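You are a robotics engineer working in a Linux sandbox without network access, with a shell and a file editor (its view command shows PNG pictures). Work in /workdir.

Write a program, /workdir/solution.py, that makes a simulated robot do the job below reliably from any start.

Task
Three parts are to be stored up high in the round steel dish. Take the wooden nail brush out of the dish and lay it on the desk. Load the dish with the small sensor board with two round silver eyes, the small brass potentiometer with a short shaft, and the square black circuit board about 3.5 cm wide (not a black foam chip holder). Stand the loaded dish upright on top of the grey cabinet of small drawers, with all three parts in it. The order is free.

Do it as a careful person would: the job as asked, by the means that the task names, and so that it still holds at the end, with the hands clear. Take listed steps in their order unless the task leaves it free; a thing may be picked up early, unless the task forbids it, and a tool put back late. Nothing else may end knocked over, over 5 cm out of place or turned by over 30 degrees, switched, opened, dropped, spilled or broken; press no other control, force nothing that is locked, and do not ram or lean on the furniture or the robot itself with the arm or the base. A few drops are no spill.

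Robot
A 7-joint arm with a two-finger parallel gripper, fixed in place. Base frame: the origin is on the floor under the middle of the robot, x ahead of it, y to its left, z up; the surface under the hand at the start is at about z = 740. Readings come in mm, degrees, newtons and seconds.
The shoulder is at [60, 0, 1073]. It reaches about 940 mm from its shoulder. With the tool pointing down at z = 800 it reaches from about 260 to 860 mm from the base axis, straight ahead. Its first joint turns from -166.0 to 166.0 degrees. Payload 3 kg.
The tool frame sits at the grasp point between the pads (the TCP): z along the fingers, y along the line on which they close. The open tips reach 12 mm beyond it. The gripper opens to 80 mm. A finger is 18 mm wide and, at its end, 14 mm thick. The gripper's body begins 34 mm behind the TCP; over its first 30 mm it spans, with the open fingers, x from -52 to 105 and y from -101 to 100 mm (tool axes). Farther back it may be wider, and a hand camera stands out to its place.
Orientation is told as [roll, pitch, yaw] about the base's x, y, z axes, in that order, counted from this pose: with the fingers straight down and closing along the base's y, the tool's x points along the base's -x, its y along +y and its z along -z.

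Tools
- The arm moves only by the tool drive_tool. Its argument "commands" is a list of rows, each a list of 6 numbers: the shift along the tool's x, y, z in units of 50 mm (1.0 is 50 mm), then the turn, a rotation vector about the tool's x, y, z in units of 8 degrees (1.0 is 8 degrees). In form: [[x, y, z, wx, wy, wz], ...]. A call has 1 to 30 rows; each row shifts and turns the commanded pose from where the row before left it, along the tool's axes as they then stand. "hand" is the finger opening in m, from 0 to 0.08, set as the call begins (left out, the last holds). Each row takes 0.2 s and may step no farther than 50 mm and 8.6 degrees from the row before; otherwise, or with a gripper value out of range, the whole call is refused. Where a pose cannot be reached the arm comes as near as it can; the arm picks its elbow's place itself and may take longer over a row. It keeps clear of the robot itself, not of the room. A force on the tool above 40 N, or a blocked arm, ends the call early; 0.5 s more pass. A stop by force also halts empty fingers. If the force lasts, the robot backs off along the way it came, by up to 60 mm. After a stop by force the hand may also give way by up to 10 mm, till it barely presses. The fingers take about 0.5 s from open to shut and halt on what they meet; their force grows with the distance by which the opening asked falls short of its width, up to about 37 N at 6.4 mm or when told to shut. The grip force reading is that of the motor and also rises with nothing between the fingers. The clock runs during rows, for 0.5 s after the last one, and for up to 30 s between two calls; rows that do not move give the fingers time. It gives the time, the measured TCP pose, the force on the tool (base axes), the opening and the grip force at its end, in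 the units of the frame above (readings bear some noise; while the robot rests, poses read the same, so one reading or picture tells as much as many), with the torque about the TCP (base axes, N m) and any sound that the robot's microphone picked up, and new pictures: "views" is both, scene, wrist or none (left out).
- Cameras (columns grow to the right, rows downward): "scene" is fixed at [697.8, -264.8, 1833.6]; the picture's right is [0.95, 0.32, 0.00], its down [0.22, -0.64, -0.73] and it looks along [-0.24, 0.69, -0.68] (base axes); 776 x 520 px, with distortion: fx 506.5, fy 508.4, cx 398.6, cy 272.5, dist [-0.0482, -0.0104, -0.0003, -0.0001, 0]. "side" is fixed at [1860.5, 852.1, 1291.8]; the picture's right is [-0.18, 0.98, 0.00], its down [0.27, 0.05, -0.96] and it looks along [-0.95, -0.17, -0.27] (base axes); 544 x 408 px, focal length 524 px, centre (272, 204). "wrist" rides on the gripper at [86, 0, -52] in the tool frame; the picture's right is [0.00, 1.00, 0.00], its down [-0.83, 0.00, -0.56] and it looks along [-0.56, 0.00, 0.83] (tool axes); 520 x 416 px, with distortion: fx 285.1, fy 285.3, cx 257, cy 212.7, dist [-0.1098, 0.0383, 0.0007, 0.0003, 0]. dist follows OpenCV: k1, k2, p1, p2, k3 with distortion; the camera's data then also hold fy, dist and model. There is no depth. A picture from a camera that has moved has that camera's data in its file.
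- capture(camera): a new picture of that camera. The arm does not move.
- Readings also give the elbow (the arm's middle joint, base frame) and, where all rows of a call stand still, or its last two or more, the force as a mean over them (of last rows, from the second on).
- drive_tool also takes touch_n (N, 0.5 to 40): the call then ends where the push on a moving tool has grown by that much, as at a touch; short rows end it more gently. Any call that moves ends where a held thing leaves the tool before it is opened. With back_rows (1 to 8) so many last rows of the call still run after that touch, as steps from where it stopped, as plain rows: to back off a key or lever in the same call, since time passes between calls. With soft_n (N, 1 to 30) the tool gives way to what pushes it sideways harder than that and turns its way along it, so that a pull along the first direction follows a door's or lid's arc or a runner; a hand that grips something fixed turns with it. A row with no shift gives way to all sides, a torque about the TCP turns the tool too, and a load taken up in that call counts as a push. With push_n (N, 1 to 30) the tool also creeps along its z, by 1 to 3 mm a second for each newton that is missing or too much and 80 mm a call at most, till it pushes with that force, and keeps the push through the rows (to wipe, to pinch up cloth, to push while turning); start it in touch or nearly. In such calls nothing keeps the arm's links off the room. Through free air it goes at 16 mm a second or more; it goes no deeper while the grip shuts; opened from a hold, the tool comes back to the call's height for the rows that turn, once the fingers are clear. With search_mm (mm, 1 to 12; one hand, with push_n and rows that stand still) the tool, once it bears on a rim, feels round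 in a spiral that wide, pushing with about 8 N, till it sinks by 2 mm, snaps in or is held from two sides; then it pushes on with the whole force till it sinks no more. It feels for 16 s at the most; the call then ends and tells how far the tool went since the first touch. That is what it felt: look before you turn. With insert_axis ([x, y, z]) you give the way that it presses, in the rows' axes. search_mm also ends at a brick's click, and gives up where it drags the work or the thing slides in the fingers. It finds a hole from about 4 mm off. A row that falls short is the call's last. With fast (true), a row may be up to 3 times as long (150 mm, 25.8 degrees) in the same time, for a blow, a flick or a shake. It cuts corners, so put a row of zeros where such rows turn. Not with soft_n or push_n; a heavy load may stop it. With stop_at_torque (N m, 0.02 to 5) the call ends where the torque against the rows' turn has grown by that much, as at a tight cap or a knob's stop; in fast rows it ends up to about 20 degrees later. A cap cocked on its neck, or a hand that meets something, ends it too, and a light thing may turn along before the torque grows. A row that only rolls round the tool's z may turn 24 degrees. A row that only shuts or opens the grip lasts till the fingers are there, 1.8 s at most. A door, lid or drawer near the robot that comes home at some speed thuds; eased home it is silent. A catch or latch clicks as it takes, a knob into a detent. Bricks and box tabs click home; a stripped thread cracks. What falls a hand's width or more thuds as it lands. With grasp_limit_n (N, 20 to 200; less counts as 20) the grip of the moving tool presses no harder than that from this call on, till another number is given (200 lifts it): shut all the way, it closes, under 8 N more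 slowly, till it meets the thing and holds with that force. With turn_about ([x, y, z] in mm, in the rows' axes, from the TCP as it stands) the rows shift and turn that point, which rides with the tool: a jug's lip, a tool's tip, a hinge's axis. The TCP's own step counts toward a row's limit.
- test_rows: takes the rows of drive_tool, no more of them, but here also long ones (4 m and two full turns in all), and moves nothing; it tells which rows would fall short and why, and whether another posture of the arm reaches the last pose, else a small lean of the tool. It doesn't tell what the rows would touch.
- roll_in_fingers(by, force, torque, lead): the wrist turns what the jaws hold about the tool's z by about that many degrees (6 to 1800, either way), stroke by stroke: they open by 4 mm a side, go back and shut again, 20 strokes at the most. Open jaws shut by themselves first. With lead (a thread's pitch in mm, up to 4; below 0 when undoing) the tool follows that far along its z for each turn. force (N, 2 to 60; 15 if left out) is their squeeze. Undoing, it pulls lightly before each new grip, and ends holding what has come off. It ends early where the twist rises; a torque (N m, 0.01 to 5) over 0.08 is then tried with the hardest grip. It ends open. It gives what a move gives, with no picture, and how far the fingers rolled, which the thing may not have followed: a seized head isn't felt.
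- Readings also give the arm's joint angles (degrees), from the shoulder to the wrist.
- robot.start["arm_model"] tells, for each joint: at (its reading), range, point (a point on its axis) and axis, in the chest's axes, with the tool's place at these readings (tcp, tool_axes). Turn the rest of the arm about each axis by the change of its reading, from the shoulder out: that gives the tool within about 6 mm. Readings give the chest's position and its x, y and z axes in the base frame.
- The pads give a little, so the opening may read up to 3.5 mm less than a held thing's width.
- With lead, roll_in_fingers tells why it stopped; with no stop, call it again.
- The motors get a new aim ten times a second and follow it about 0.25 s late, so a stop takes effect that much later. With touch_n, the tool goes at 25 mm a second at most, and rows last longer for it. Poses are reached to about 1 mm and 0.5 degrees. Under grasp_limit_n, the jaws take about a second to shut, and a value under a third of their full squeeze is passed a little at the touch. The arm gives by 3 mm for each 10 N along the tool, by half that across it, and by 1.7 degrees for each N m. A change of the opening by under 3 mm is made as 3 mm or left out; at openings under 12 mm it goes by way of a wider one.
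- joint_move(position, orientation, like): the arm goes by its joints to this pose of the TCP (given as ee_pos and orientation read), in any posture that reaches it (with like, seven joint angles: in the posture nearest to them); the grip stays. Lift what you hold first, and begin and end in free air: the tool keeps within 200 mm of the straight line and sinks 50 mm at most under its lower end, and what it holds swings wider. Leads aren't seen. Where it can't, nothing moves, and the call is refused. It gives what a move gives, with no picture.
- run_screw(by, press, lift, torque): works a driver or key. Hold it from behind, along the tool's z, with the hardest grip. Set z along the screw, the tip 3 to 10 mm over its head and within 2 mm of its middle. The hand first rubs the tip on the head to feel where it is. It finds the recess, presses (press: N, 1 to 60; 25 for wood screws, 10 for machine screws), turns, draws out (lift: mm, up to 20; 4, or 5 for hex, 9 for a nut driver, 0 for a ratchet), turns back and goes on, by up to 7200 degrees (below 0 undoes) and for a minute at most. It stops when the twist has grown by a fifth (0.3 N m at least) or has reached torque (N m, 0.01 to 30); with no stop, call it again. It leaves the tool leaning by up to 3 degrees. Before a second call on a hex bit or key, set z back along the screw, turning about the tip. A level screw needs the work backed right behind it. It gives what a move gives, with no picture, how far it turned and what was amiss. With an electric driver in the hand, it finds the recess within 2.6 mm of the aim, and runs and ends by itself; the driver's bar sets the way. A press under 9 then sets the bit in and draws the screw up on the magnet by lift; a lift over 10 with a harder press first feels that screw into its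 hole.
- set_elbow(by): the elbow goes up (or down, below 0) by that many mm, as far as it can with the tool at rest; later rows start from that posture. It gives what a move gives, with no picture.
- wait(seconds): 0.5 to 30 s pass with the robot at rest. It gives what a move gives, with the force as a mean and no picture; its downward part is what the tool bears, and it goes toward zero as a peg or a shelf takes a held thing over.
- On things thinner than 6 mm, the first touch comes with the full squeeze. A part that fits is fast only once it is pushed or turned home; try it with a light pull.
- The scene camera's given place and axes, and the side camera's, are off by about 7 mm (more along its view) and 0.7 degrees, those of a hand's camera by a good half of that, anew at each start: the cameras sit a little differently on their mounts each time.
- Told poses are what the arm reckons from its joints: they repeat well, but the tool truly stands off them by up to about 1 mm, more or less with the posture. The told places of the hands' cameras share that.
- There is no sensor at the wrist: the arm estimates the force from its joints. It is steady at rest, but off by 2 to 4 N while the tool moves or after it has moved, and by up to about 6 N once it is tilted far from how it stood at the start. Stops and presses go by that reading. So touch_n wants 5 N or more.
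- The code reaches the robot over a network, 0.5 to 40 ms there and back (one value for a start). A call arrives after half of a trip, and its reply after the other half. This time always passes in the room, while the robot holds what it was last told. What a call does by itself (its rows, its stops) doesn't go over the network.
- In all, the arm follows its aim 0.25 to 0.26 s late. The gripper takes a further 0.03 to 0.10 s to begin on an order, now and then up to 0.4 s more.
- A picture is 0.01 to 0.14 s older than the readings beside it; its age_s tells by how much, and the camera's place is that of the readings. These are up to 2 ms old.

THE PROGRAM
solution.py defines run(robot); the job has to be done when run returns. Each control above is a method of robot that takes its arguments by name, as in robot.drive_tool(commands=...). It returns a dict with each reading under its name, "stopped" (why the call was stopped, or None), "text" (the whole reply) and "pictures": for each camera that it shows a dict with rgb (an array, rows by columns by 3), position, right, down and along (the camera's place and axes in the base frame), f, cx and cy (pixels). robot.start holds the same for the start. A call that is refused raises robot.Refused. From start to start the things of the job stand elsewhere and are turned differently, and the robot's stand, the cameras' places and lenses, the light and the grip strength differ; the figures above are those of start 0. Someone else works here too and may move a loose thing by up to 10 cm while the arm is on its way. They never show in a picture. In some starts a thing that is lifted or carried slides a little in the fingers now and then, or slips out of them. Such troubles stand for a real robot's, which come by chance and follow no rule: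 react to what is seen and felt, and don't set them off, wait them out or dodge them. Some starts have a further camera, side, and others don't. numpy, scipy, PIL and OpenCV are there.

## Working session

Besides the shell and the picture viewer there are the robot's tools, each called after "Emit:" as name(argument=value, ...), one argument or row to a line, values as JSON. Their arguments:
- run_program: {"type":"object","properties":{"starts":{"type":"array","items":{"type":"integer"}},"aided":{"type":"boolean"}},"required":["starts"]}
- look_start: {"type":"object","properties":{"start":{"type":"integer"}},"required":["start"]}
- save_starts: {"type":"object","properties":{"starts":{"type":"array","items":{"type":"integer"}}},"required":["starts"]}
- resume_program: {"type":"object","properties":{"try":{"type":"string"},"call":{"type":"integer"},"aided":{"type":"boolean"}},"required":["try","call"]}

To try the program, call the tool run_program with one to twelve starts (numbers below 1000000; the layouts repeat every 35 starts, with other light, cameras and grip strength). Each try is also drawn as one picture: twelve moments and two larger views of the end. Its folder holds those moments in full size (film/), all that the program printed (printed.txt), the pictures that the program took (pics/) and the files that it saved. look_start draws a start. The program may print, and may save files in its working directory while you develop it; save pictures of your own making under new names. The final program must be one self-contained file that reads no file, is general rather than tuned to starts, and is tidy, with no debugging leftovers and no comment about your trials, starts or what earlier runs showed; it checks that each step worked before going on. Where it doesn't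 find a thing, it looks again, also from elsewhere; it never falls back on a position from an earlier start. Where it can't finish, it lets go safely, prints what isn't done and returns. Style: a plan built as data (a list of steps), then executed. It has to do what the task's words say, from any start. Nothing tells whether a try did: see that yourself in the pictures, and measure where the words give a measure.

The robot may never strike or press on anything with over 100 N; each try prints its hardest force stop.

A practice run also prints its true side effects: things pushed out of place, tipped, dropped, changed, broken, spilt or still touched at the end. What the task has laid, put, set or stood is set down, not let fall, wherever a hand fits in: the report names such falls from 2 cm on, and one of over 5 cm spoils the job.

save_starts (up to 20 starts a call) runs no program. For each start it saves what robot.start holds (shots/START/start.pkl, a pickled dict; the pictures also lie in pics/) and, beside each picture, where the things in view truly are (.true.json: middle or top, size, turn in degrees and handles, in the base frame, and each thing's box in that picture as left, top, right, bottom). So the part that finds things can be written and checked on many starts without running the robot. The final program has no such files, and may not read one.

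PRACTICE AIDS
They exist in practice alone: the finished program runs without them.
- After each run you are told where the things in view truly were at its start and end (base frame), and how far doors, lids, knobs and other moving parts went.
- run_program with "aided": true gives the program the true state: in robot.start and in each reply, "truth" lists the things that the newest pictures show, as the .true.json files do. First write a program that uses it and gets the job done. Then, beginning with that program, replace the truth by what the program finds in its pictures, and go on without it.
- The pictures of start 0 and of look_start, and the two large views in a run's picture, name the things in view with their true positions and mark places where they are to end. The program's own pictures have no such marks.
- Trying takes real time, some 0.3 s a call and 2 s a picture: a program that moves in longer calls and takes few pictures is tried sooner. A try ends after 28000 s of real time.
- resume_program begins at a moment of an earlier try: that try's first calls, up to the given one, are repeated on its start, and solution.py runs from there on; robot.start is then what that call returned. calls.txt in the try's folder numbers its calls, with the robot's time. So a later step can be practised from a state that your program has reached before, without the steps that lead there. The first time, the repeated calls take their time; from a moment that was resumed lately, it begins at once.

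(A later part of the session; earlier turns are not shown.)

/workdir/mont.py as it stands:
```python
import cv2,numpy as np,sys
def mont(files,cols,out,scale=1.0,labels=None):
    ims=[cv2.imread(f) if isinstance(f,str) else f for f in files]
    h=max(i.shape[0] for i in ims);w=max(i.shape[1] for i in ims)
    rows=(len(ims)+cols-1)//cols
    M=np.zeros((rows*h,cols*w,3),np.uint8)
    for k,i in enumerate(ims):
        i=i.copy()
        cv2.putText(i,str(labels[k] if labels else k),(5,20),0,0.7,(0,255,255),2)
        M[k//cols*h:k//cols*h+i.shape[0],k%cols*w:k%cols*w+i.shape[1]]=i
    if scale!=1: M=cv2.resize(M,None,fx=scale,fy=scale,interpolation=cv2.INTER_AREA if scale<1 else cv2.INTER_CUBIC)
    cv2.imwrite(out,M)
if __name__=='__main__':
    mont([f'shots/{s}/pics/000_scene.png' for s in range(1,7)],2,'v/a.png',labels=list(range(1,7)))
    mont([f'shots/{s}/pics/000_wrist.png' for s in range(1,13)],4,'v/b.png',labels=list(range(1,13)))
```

View /workdir/v/a.png

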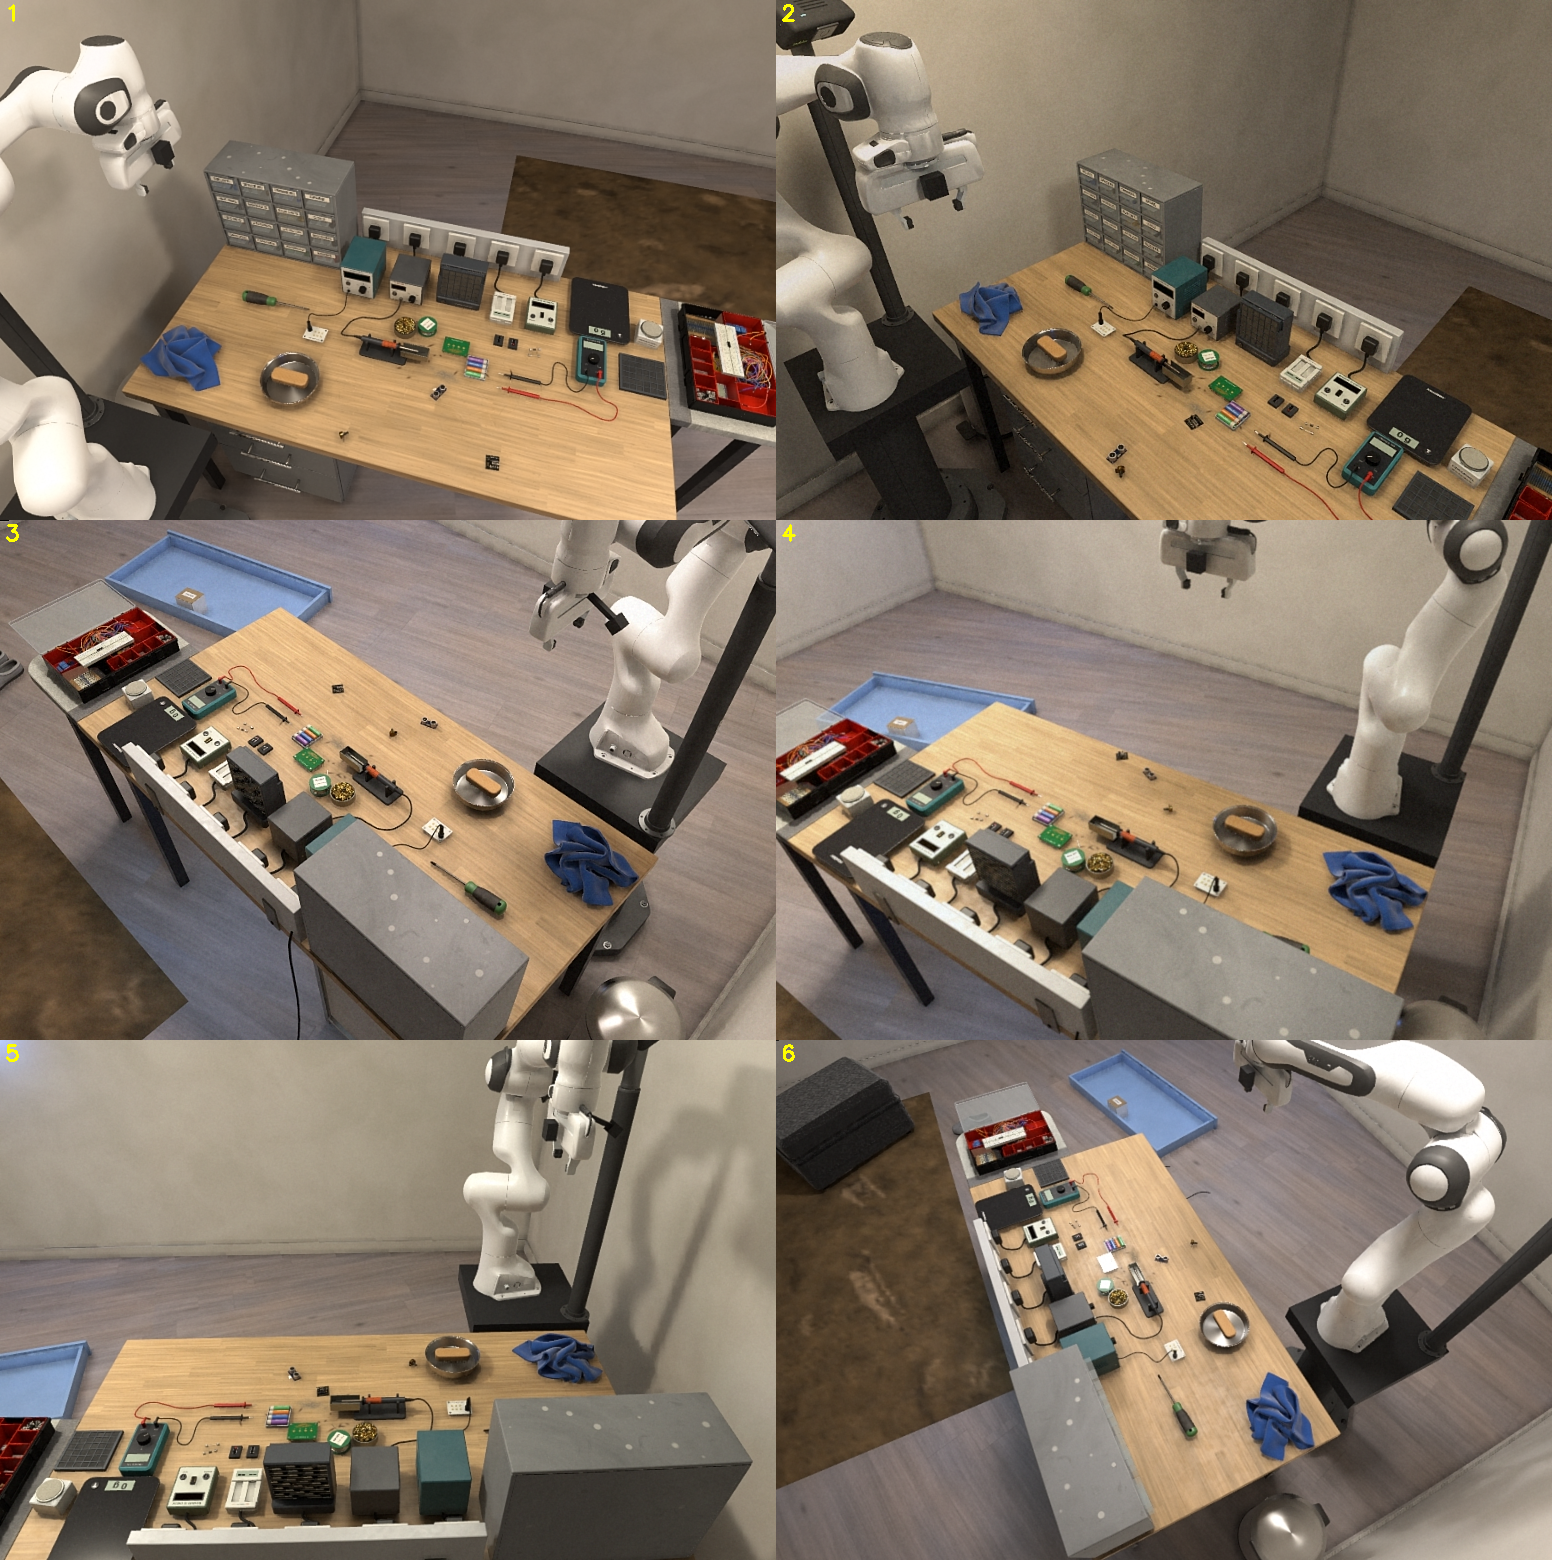

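View /workdir/v/b.png

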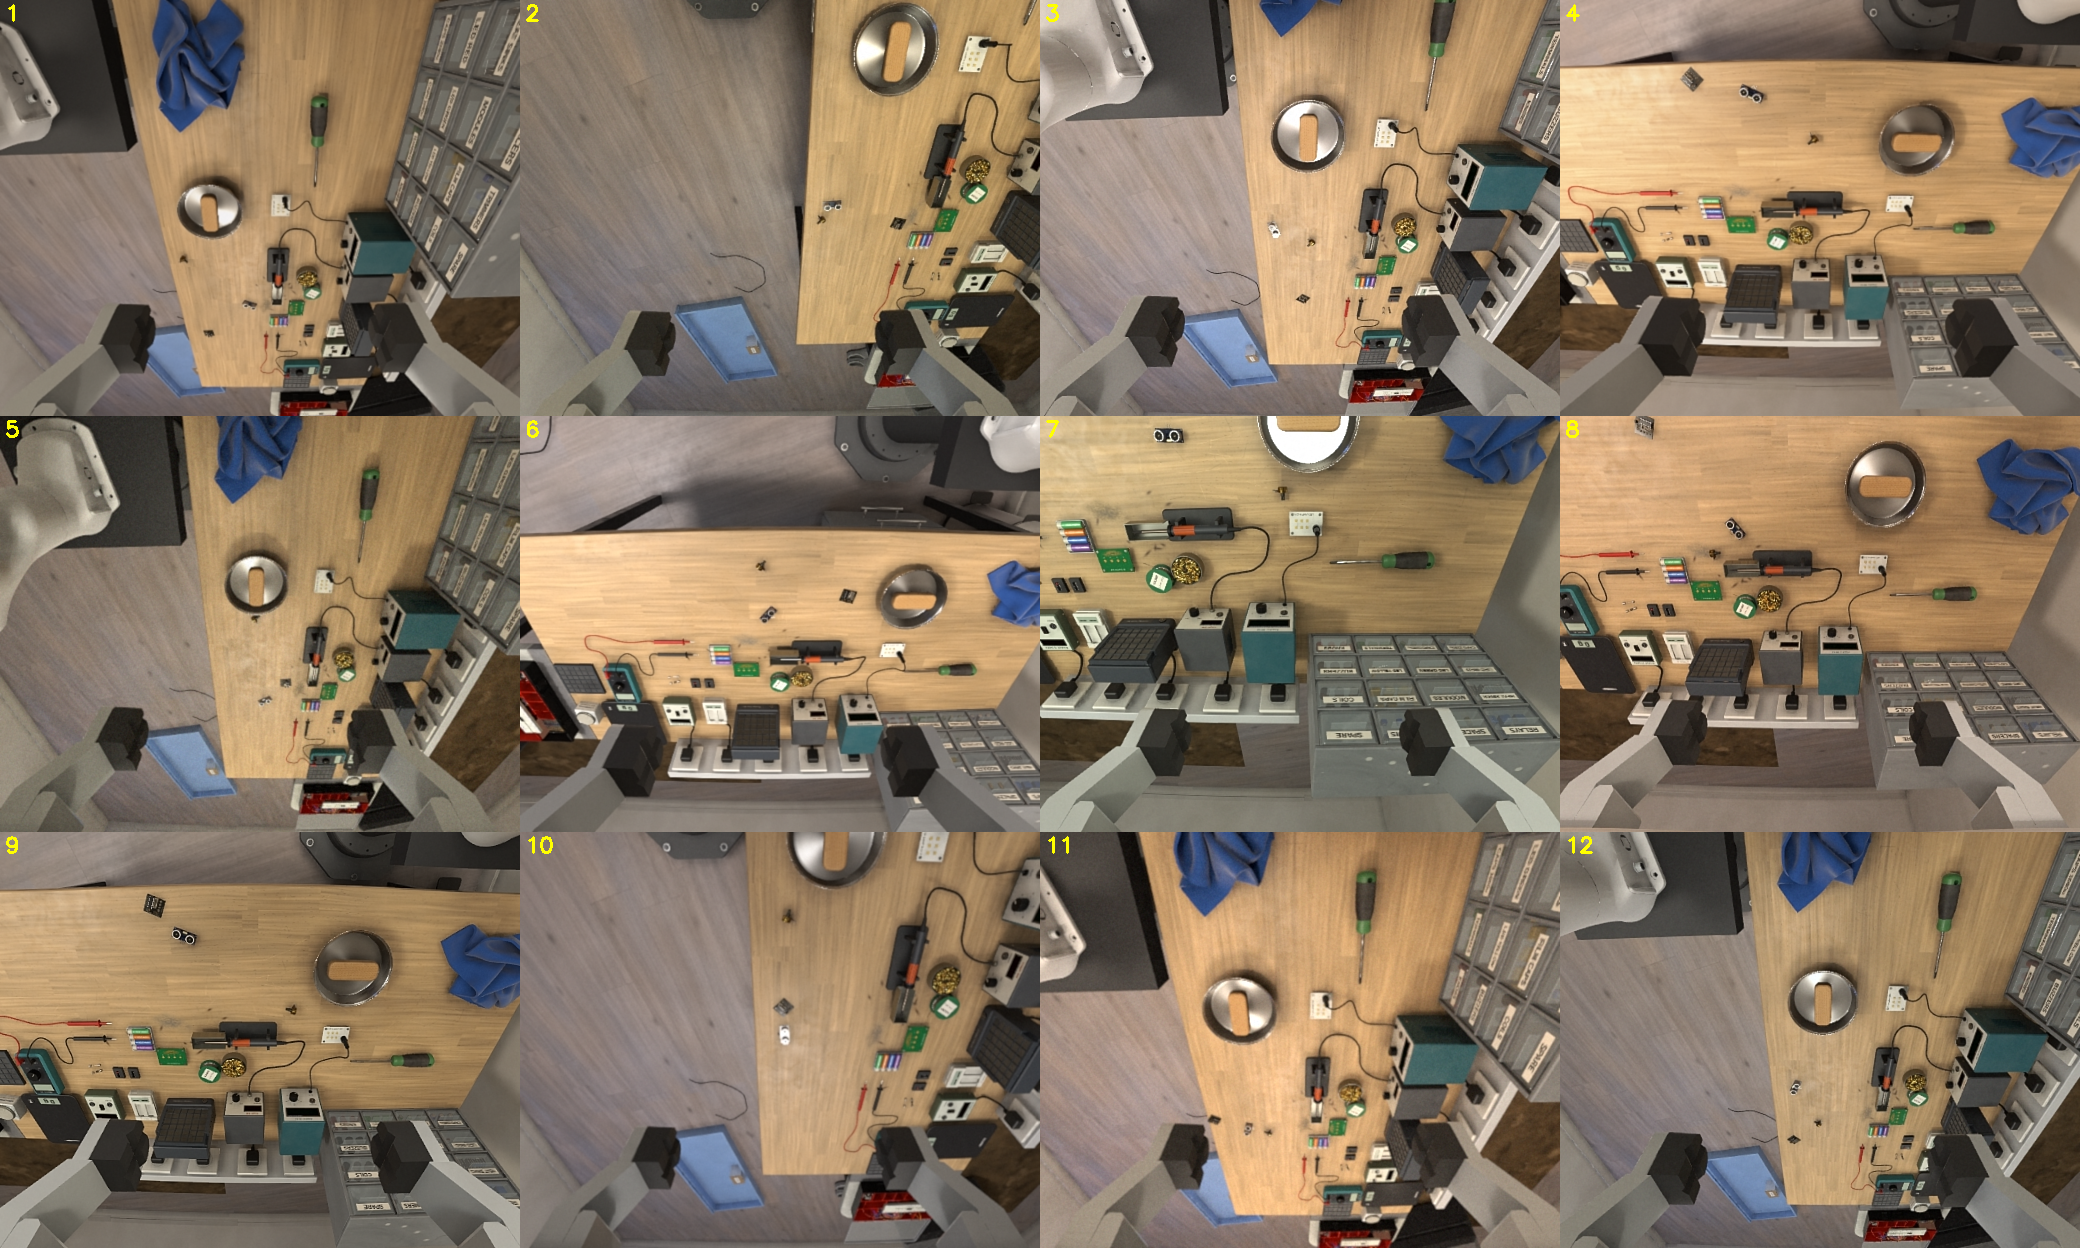

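```bash
cd /workdir; cat > tab.py <<'E'
import json,pickle,glob,numpy as np
def truth(s):
    T={}
    for f in glob.glob(f'shots/{s}/pics/*.true.json'):
        for t in json.load(open(f))['things']: T[t['name']]=t
    return T
if __name__=='__main__':
  names=set()
  for s in range(40):
    d=pickle.load(open(f'shots/{s}/start.pkl','rb'))
    T=truth(s); names|=set(T)
    D=T['electronics desk']; a=np.radians(D['yaw']); R=np.array([[np.cos(a),np.sin(a)],[-np.sin(a),np.cos(a)]])
    f=lambda p: (R@(np.array(p[:2])-D['top'][:2])).round().astype(int).tolist()
    g=lambda n: (f(T[n].get('centre',T[n].get('top'))),int((T[n]['yaw']-D['yaw']+180)%360-180),T[n].get('tilt')) if n in T else None
    print(s,'yaw',D['yaw'],'z',D['top'][2],'base',f([0,0]),'ee',f(d['ee_pos']),int(d['ee_pos'][2]),'side' in d['pictures'],'dish',g('steel parts dish'),'br',g('nail brush'),'cab',g('small parts cabinet top'),'S',g('distance sensor'),'P',g('brass potentiometer'),'B',g('stepper driver board'))
  print(names)
E
python3 tab.py; python3 - <<'E'
from tab import *
for s in range(40):
    T=truth(s)
    for n,t in T.items():
        if 'size' not in t: print(s,t)
E
```

```text
0 yaw 0.0 z 740.0 base [-480, -500] ee [-320, -93] 1319 True dish ([-280, -110], 0, 0) br ([-280, -110], 0, 0) cab ([-490, 385], 0, None) S ([-190, -232], 26, 2) P ([95, -109], -44, 4) B ([127, -172], 161, 0)
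1 yaw 0.0 z 740.0 base [-580, -500] ee [-556, 0] 1268 True dish ([-280, -110], 0, 0) br ([-280, -110], 0, 0) cab ([-490, 385], 0, None) S ([86, -24], -117, 2) P ([-105, -207], 39, 4) B ([250, -172], -173, 0)
2 yaw 0.0 z 740.0 base [-580, -500] ee [-216, -321] 1273 True dish ([-280, -110], 0, 0) br ([-280, -110], 0, 0) cab ([-490, 385], 0, None) S ([55, -184], -85, 2) P ([96, -211], -42, 4) B ([116, -4], 168, 0)
3 yaw 0.0 z 740.0 base [-480, -500] ee [-389, -136] 1276 True dish ([-280, -110], 0, 0) br ([-280, -110], 0, 0) cab ([-490, 385], 0, None) S ([-25, -196], 18, 2) P ([13, -99], -42, 4) B ([252, -115], 53, 0)
4 yaw -90.0 z 740.0 base [-480, -450] ee [-91, -233] 1266 True dish ([-280, -110], 0, 0) br ([-280, -110], 0, 0) cab ([-490, 385], 0, None) S ([40, -195], -26, 2) P ([-75, -104], 38, 4) B ([153, -221], 130, 0)
5 yaw 0.0 z 740.0 base [-530, -500] ee [-484, -107] 1323 True dish ([-280, -110], 0, 0) br ([-280, -110], 0, 0) cab ([-490, 385], 0, None) S ([153, -81], 122, 2) P ([-169, -112], 123, 4) B ([68, -19], -173, 0)
6 yaw -90.0 z 740.0 base [-430, -500] ee [24, -317] 1275 True dish ([-280, -110], 0, 0) br ([-280, -110], 0, 0) cab ([-490, 385], 0, None) S ([40, -49], -130, 2) P ([53, -173], -131, 4) B ([-142, -100], 76, 0)
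7 yaw -90.0 z 740.0 base [-430, -450] ee [-262, 9] 1227 True dish ([-280, -110], 0, 0) br ([-280, -110], 0, 0) cab ([-490, 385], 0, None) S ([-54, -94], -3, 2) P ([-234, -1], 92, 4) B ([-49, -204], 141, 0)
8 yaw -90.0 z 740.0 base [-480, -450] ee [-150, -92] 1286 True dish ([-280, -110], 0, 0) br ([-280, -110], 0, 0) cab ([-490, 385], 0, None) S ([19, -20], 126, 2) P ([69, 33], -176, 4) B ([159, -212], -23, 0)
9 yaw -90.0 z 740.0 base [-480, -450] ee [-102, -210] 1243 True dish ([-280, -110], 0, 0) br ([-280, -110], 0, 0) cab ([-490, 385], 0, None) S ([40, -159], 157, 2) P ([-177, -12], -14, 4) B ([88, -217], 66, 0)
10 yaw 0.0 z 740.0 base [-480, -500] ee [-154, -198] 1229 True dish ([-280, -110], 0, 0) br ([-280, -110], 0, 0) cab ([-490, 385], 0, None) S ([95, -185], 3, 2) P ([-154, -176], 162, 4) B ([29, -185], 46, 0)
11 yaw 0.0 z 740.0 base [-480, -500] ee [-459, 10] 1226 True dish ([-280, -110], 0, 0) br ([-280, -110], 0, 0) cab ([-490, 385], 0, None) S ([114, -134], 166, 2) P ([124, -75], -118, 4) B ([80, -231], -121, 0)
12 yaw 0.0 z 740.0 base [-580, -500] ee [-465, -119] 1277 True dish ([-280, -110], 0, 0) br ([-280, -110], 0, 0) cab ([-490, 385], 0, None) S ([-10, -179], 158, 2) P ([131, -116], -128, 4) B ([224, -198], -46, 0)
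13 yaw 0.0 z 740.0 base [-530, -500] ee [-380, -115] 1328 True dish ([-280, -110], 0, 0) br ([-280, -110], 0, 0) cab ([-490, 385], 0, None) S ([-15, -27], 19, 2) P ([-238, -9], 97, 4) B ([-18, -184], -98, 0)
14 yaw 0.0 z 740.0 base [-480, -500] ee [-356, 14] 1220 True dish ([-280, -110], 0, 0) br ([-280, -110], 0, 0) cab ([-490, 385], 0, None) S ([139, -45], 168, 2) P ([17, -206], -165, 4) B ([124, -165], -57, 0)
15 yaw 0.0 z 740.0 base [-480, -500] ee [-58, -309] 1281 True dish ([-280, -110], 0, 0) br ([-280, -110], 0, 0) cab ([-490, 385], 0, None) S ([132, -140], -128, 2) P ([5, -48], 0, 4) B ([195, -183], 84, 0)
16 yaw 0.0 z 740.0 base [-480, -500] ee [-198, -27] 1267 True dish ([-280, -110], 0, 0) br ([-280, -110], 0, 0) cab ([-490, 385], 0, None) S ([-135, -22], 50, 2) P ([-51, -21], 0, 4) B ([107, -86], -19, 0)
17 yaw 0.0 z 740.0 base [-480, -500] ee [-181, -40] 1268 True dish ([-280, -110], 0, 0) br ([-280, -110], 0, 0) cab ([-490, 385], 0, None) S ([3, -216], 166, 2) P ([166, -170], -172, 4) B ([-70, -228], -140, 0)
18 yaw 0.0 z 740.0 base [-480, -500] ee [-232, -23] 1291 True dish ([-280, -110], 0, 0) br ([-280, -110], 0, 0) cab ([-490, 385], 0, None) S ([-52, -24], -85, 2) P ([-19, -178], 23, 4) B ([-156, -70], -155, 0)
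19 yaw 0.0 z 740.0 base [-530, -500] ee [-108, -353] 1253 True dish ([-280, -110], 0, 0) br ([-280, -110], 0, 0) cab ([-490, 385], 0, None) S ([161, -100], -175, 2) P ([142, -143], 151, 4) B ([66, -227], -46, 0)
20 yaw 0.0 z 740.0 base [-480, -500] ee [-186, -27] 1274 True dish ([-280, -110], 0, 0) br ([-280, -110], 0, 0) cab ([-490, 385], 0, None) S ([24, -191], 84, 2) P ([143, -71], -165, 4) B ([51, -27], -38, 0)
21 yaw -90.0 z 740.0 base [-480, -450] ee [2, -342] 1239 True dish ([-280, -110], 0, 0) br ([-280, -110], 0, 0) cab ([-490, 385], 0, None) S ([-36, -232], 36, 2) P ([-155, -144], -69, 4) B ([88, -114], 22, 0)
22 yaw 0.0 z 740.0 base [-480, -500] ee [-121, -389] 1297 True dish ([-280, -110], 0, 0) br ([-280, -110], 0, 0) cab ([-490, 385], 0, None) S ([70, -174], -59, 2) P ([-75, -222], 165, 4) B ([17, -60], -34, 0)
23 yaw -90.0 z 740.0 base [-530, -500] ee [-417, -141] 1292 True dish ([-280, -110], 0, 0) br ([-280, -110], 0, 0) cab ([-490, 385], 0, None) S ([-101, -200], -167, 2) P ([148, -118], 27, 4) B ([12, -15], -35, 0)
24 yaw 0.0 z 740.0 base [-680, -500] ee [-443, -108] 1291 True dish ([-280, -110], 0, 0) br ([-280, -110], 0, 0) cab ([-490, 385], 0, None) S ([-58, -158], 99, 2) P ([-235, -5], 77, 4) B ([-130, -142], -97, 0)
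25 yaw 0.0 z 740.0 base [-530, -500] ee [-129, -380] 1242 True dish ([-280, -110], 0, 0) br ([-280, -110], 0, 0) cab ([-490, 385], 0, None) S ([-56, -180], -90, 2) P ([-172, -155], -121, 4) B ([-22, -23], 124, 0)
26 yaw -135.0 z 740.0 base [-431, -500] ee [-211, -173] 1321 True dish ([-281, -110], 0, 0) br ([-281, -110], 0, 0) cab ([-491, 385], 0, None) S ([-91, -27], 176, 2) P ([-126, -215], -11, 4) B ([-21, -106], -121, 0)
27 yaw 0.0 z 740.0 base [-480, -500] ee [-86, -108] 1289 True dish ([-280, -110], 0, 0) br ([-280, -110], 0, 0) cab ([-490, 385], 0, None) S ([66, -162], -148, 2) P ([-122, -66], -137, 4) B ([-15, -14], -26, 0)
28 yaw 0.0 z 740.0 base [-480, -500] ee [-400, -20] 1267 True dish ([-280, -110], 0, 0) br ([-280, -110], 0, 0) cab ([-490, 385], 0, None) S ([-91, -179], -83, 2) P ([-155, -161], 152, 4) B ([150, -186], -98, 0)
29 yaw 0.0 z 740.0 base [-480, -500] ee [-96, -410] 1306 True dish ([-280, -110], 0, 0) br ([-280, -110], 0, 0) cab ([-490, 385], 0, None) S ([105, -153], 34, 2) P ([-110, -168], 178, 4) B ([140, -52], -48, 0)
30 yaw 0.0 z 740.0 base [-480, -500] ee [-456, -90] 1291 True dish ([-280, -110], 0, 0) br ([-280, -110], 0, 0) cab ([-490, 385], 0, None) S ([21, -210], -174, 2) P ([88, -46], 80, 4) B ([203, -207], -91, 0)
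31 yaw 0.0 z 740.0 base [-530, -500] ee [-149, -193] 1322 True dish ([-280, -110], 0, 0) br ([-280, -110], 0, 0) cab ([-490, 385], 0, None) S ([98, -103], -180, 2) P ([19, -165], 37, 4) B ([203, -120], -5, 0)
32 yaw 90.0 z 740.0 base [20, 700] ee [-266, 457] 1265 True dish ([-280, -110], 0, 0) br ([-280, -110], 0, 0) cab ([-490, 385], 0, None) S ([-208, 27], -28, 2) P ([-14, -120], 165, 4) B ([-142, -63], -173, 0)
33 yaw 0.0 z 740.0 base [-580, -500] ee [-309, -62] 1283 True dish ([-280, -110], 0, 0) br ([-280, -110], 0, 0) cab ([-490, 385], 0, None) S ([-22, -166], 73, 2) P ([33, -92], -173, 4) B ([153, -178], -80, 0)
34 yaw 0.0 z 740.0 base [-480, -500] ee [20, -264] 1256 True dish ([-280, -110], 0, 0) br ([-280, -110], 0, 0) cab ([-490, 385], 0, None) S ([85, 39], -49, 2) P ([-49, -19], 60, 4) B ([-133, -105], 112, 0)
35 yaw 0.0 z 740.0 base [-480, -500] ee [-177, -108] 1250 True dish ([-280, -110], 0, 0) br ([-280, -110], 0, 0) cab ([-490, 385], 0, None) S ([-190, -232], 26, 2) P ([95, -109], -44, 4) B ([127, -172], 161, 0)
36 yaw 0.0 z 740.0 base [-580, -500] ee [-131, -182] 1252 True dish ([-280, -110], 0, 0) br ([-280, -110], 0, 0) cab ([-490, 385], 0, None) S ([86, -24], -117, 2) P ([-105, -207], 39, 4) B ([250, -172], -173, 0)
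37 yaw 0.0 z 740.0 base [-580, -500] ee [-155, -476] 1316 True dish ([-280, -110], 0, 0) br ([-280, -110], 0, 0) cab ([-490, 385], 0, None) S ([55, -184], -85, 2) P ([96, -211], -42, 4) B ([116, -4], 168, 0)
38 yaw 0.0 z 740.0 base [-480, -500] ee [-476, 2] 1274 True dish ([-280, -110], 0, 0) br ([-280, -110], 0, 0) cab ([-490, 385], 0, None) S ([-25, -196], 18, 2) P ([13, -99], -42, 4) B ([252, -115], 53, 0)
39 yaw -90.0 z 740.0 base [-480, -450] ee [-197, -56] 1263 True dish ([-280, -110], 0, 0) br ([-280, -110], 0, 0) cab ([-490, 385], 0, None) S ([40, -195], -26, 2) P ([-75, -104], 38, 4) B ([153, -221], 130, 0)
{'top right small parts cabinet drawer', 'top third small parts cabinet drawer', 'second third small parts cabinet drawer', 'top second small parts cabinet drawer', 'film capacitor', 'third right small parts cabinet drawer', 'distance sensor', 'brass spacer', 'choke coil', 'second right small parts cabinet drawer', 'small parts cabinet top', 'steel parts dish', 'nail brush', 'stepper driver board', 'trimmer', 'spare relay', 'electronics desk', 'parts dish', 'brass potentiometer'}
7 {'name': 'top right small parts cabinet drawer', 'centre': [830.0, -86.0, 988.0], 'handles': [[747.0, -86.0, 1003.0]], 'moves': 'slides', 'axis': [-1.0, 0.0, 0.0], 'now': 0.0, 'shut_open': [0.0, 125.0]}
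11 {'name': 'top third small parts cabinet drawer', 'centre': [39.0, 880.0, 988.0], 'handles': [[39.0, 797.0, 1003.0]], 'moves': 'slides', 'axis': [0.0, -1.0, 0.0], 'now': 0.0, 'shut_open': [0.0, 125.0], 'box': [337, 185, 359, 213]}
11 {'name': 'top second small parts cabinet drawer', 'centre': [-58.0, 880.0, 988.0], 'handles': [[-58.0, 797.0, 1003.0]], 'moves': 'slides', 'axis': [0.0, -1.0, 0.0], 'now': 0.0, 'shut_open': [0.0, 125.0], 'box': [317, 174, 337, 201]}
14 {'name': 'top right small parts cabinet drawer', 'centre': [136.0, 880.0, 988.0], 'handles': [[136.0, 797.0, 1003.0]], 'moves': 'slides', 'axis': [0.0, -1.0, 0.0], 'now': 0.0, 'shut_open': [0.0, 125.0], 'box': [482, 161, 489, 185]}
14 {'name': 'top third small parts cabinet drawer', 'centre': [39.0, 880.0, 988.0], 'handles': [[39.0, 797.0, 1003.0]], 'moves': 'slides', 'axis': [0.0, -1.0, 0.0], 'now': 0.0, 'shut_open': [0.0, 125.0], 'box': [479, 146, 487, 169]}
32 {'name': 'top right small parts cabinet drawer', 'centre': [320.0, -364.0, 988.0], 'handles': [[403.0, -364.0, 1003.0]], 'moves': 'slides', 'axis': [1.0, 0.0, 0.0], 'now': 0.0, 'shut_open': [0.0, 125.0], 'box': [293, 227, 331, 244]}
32 {'name': 'top third small parts cabinet drawer', 'centre': [320.0, -461.0, 988.0], 'handles': [[403.0, -461.0, 1003.0]], 'moves': 'slides', 'axis': [1.0, 0.0, 0.0], 'now': 0.0, 'shut_open': [0.0, 125.0], 'box': [254, 226, 293, 244]}
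32 {'name': 'second right small parts cabinet drawer', 'centre': [320.0, -364.0, 915.0], 'handles': [[403.0, -364.0, 930.0]], 'moves': 'slides', 'axis': [1.0, 0.0, 0.0], 'now': 0.0, 'shut_open': [0.0, 125.0], 'box': [297, 246, 334, 263]}
32 {'name': 'top second small parts cabinet drawer', 'centre': [320.0, -558.0, 988.0], 'handles': [[403.0, -558.0, 1003.0]], 'moves': 'slides', 'axis': [1.0, 0.0, 0.0], 'now': 0.0, 'shut_open': [0.0, 125.0], 'box': [217, 226, 256, 244]}
32 {'name': 'second third small parts cabinet drawer', 'centre': [320.0, -461.0, 915.0], 'handles': [[403.0, -461.0, 930.0]], 'moves': 'slides', 'axis': [1.0, 0.0, 0.0], 'now': 0.0, 'shut_open': [0.0, 125.0], 'box': [262, 246, 298, 262]}
32 {'name': 'third right small parts cabinet drawer', 'centre': [320.0, -364.0, 842.0], 'handles': [[403.0, -364.0, 857.0]], 'moves': 'slides', 'axis': [1.0, 0.0, 0.0], 'now': 0.0, 'shut_open': [0.0, 125.0], 'box': [302, 264, 337, 279]}
```

```bash
cd /workdir; python3 - <<'E'
from mont import mont
mont([f'shots/{s}/pics/000_scene.png' for s in range(7,19)],3,'v/a.png',labels=list(range(7,19)),scale=0.85)
mont([f'shots/{s}/pics/000_scene.png' for s in range(19,31)],3,'v/b.png',labels=list(range(19,31)),scale=0.85)
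mont([f'shots/{s}/pics/000_scene.png' for s in range(31,40)],3,'v/c.png',labels=list(range(31,40)),scale=0.85)
E
```

```text
(no output)
```

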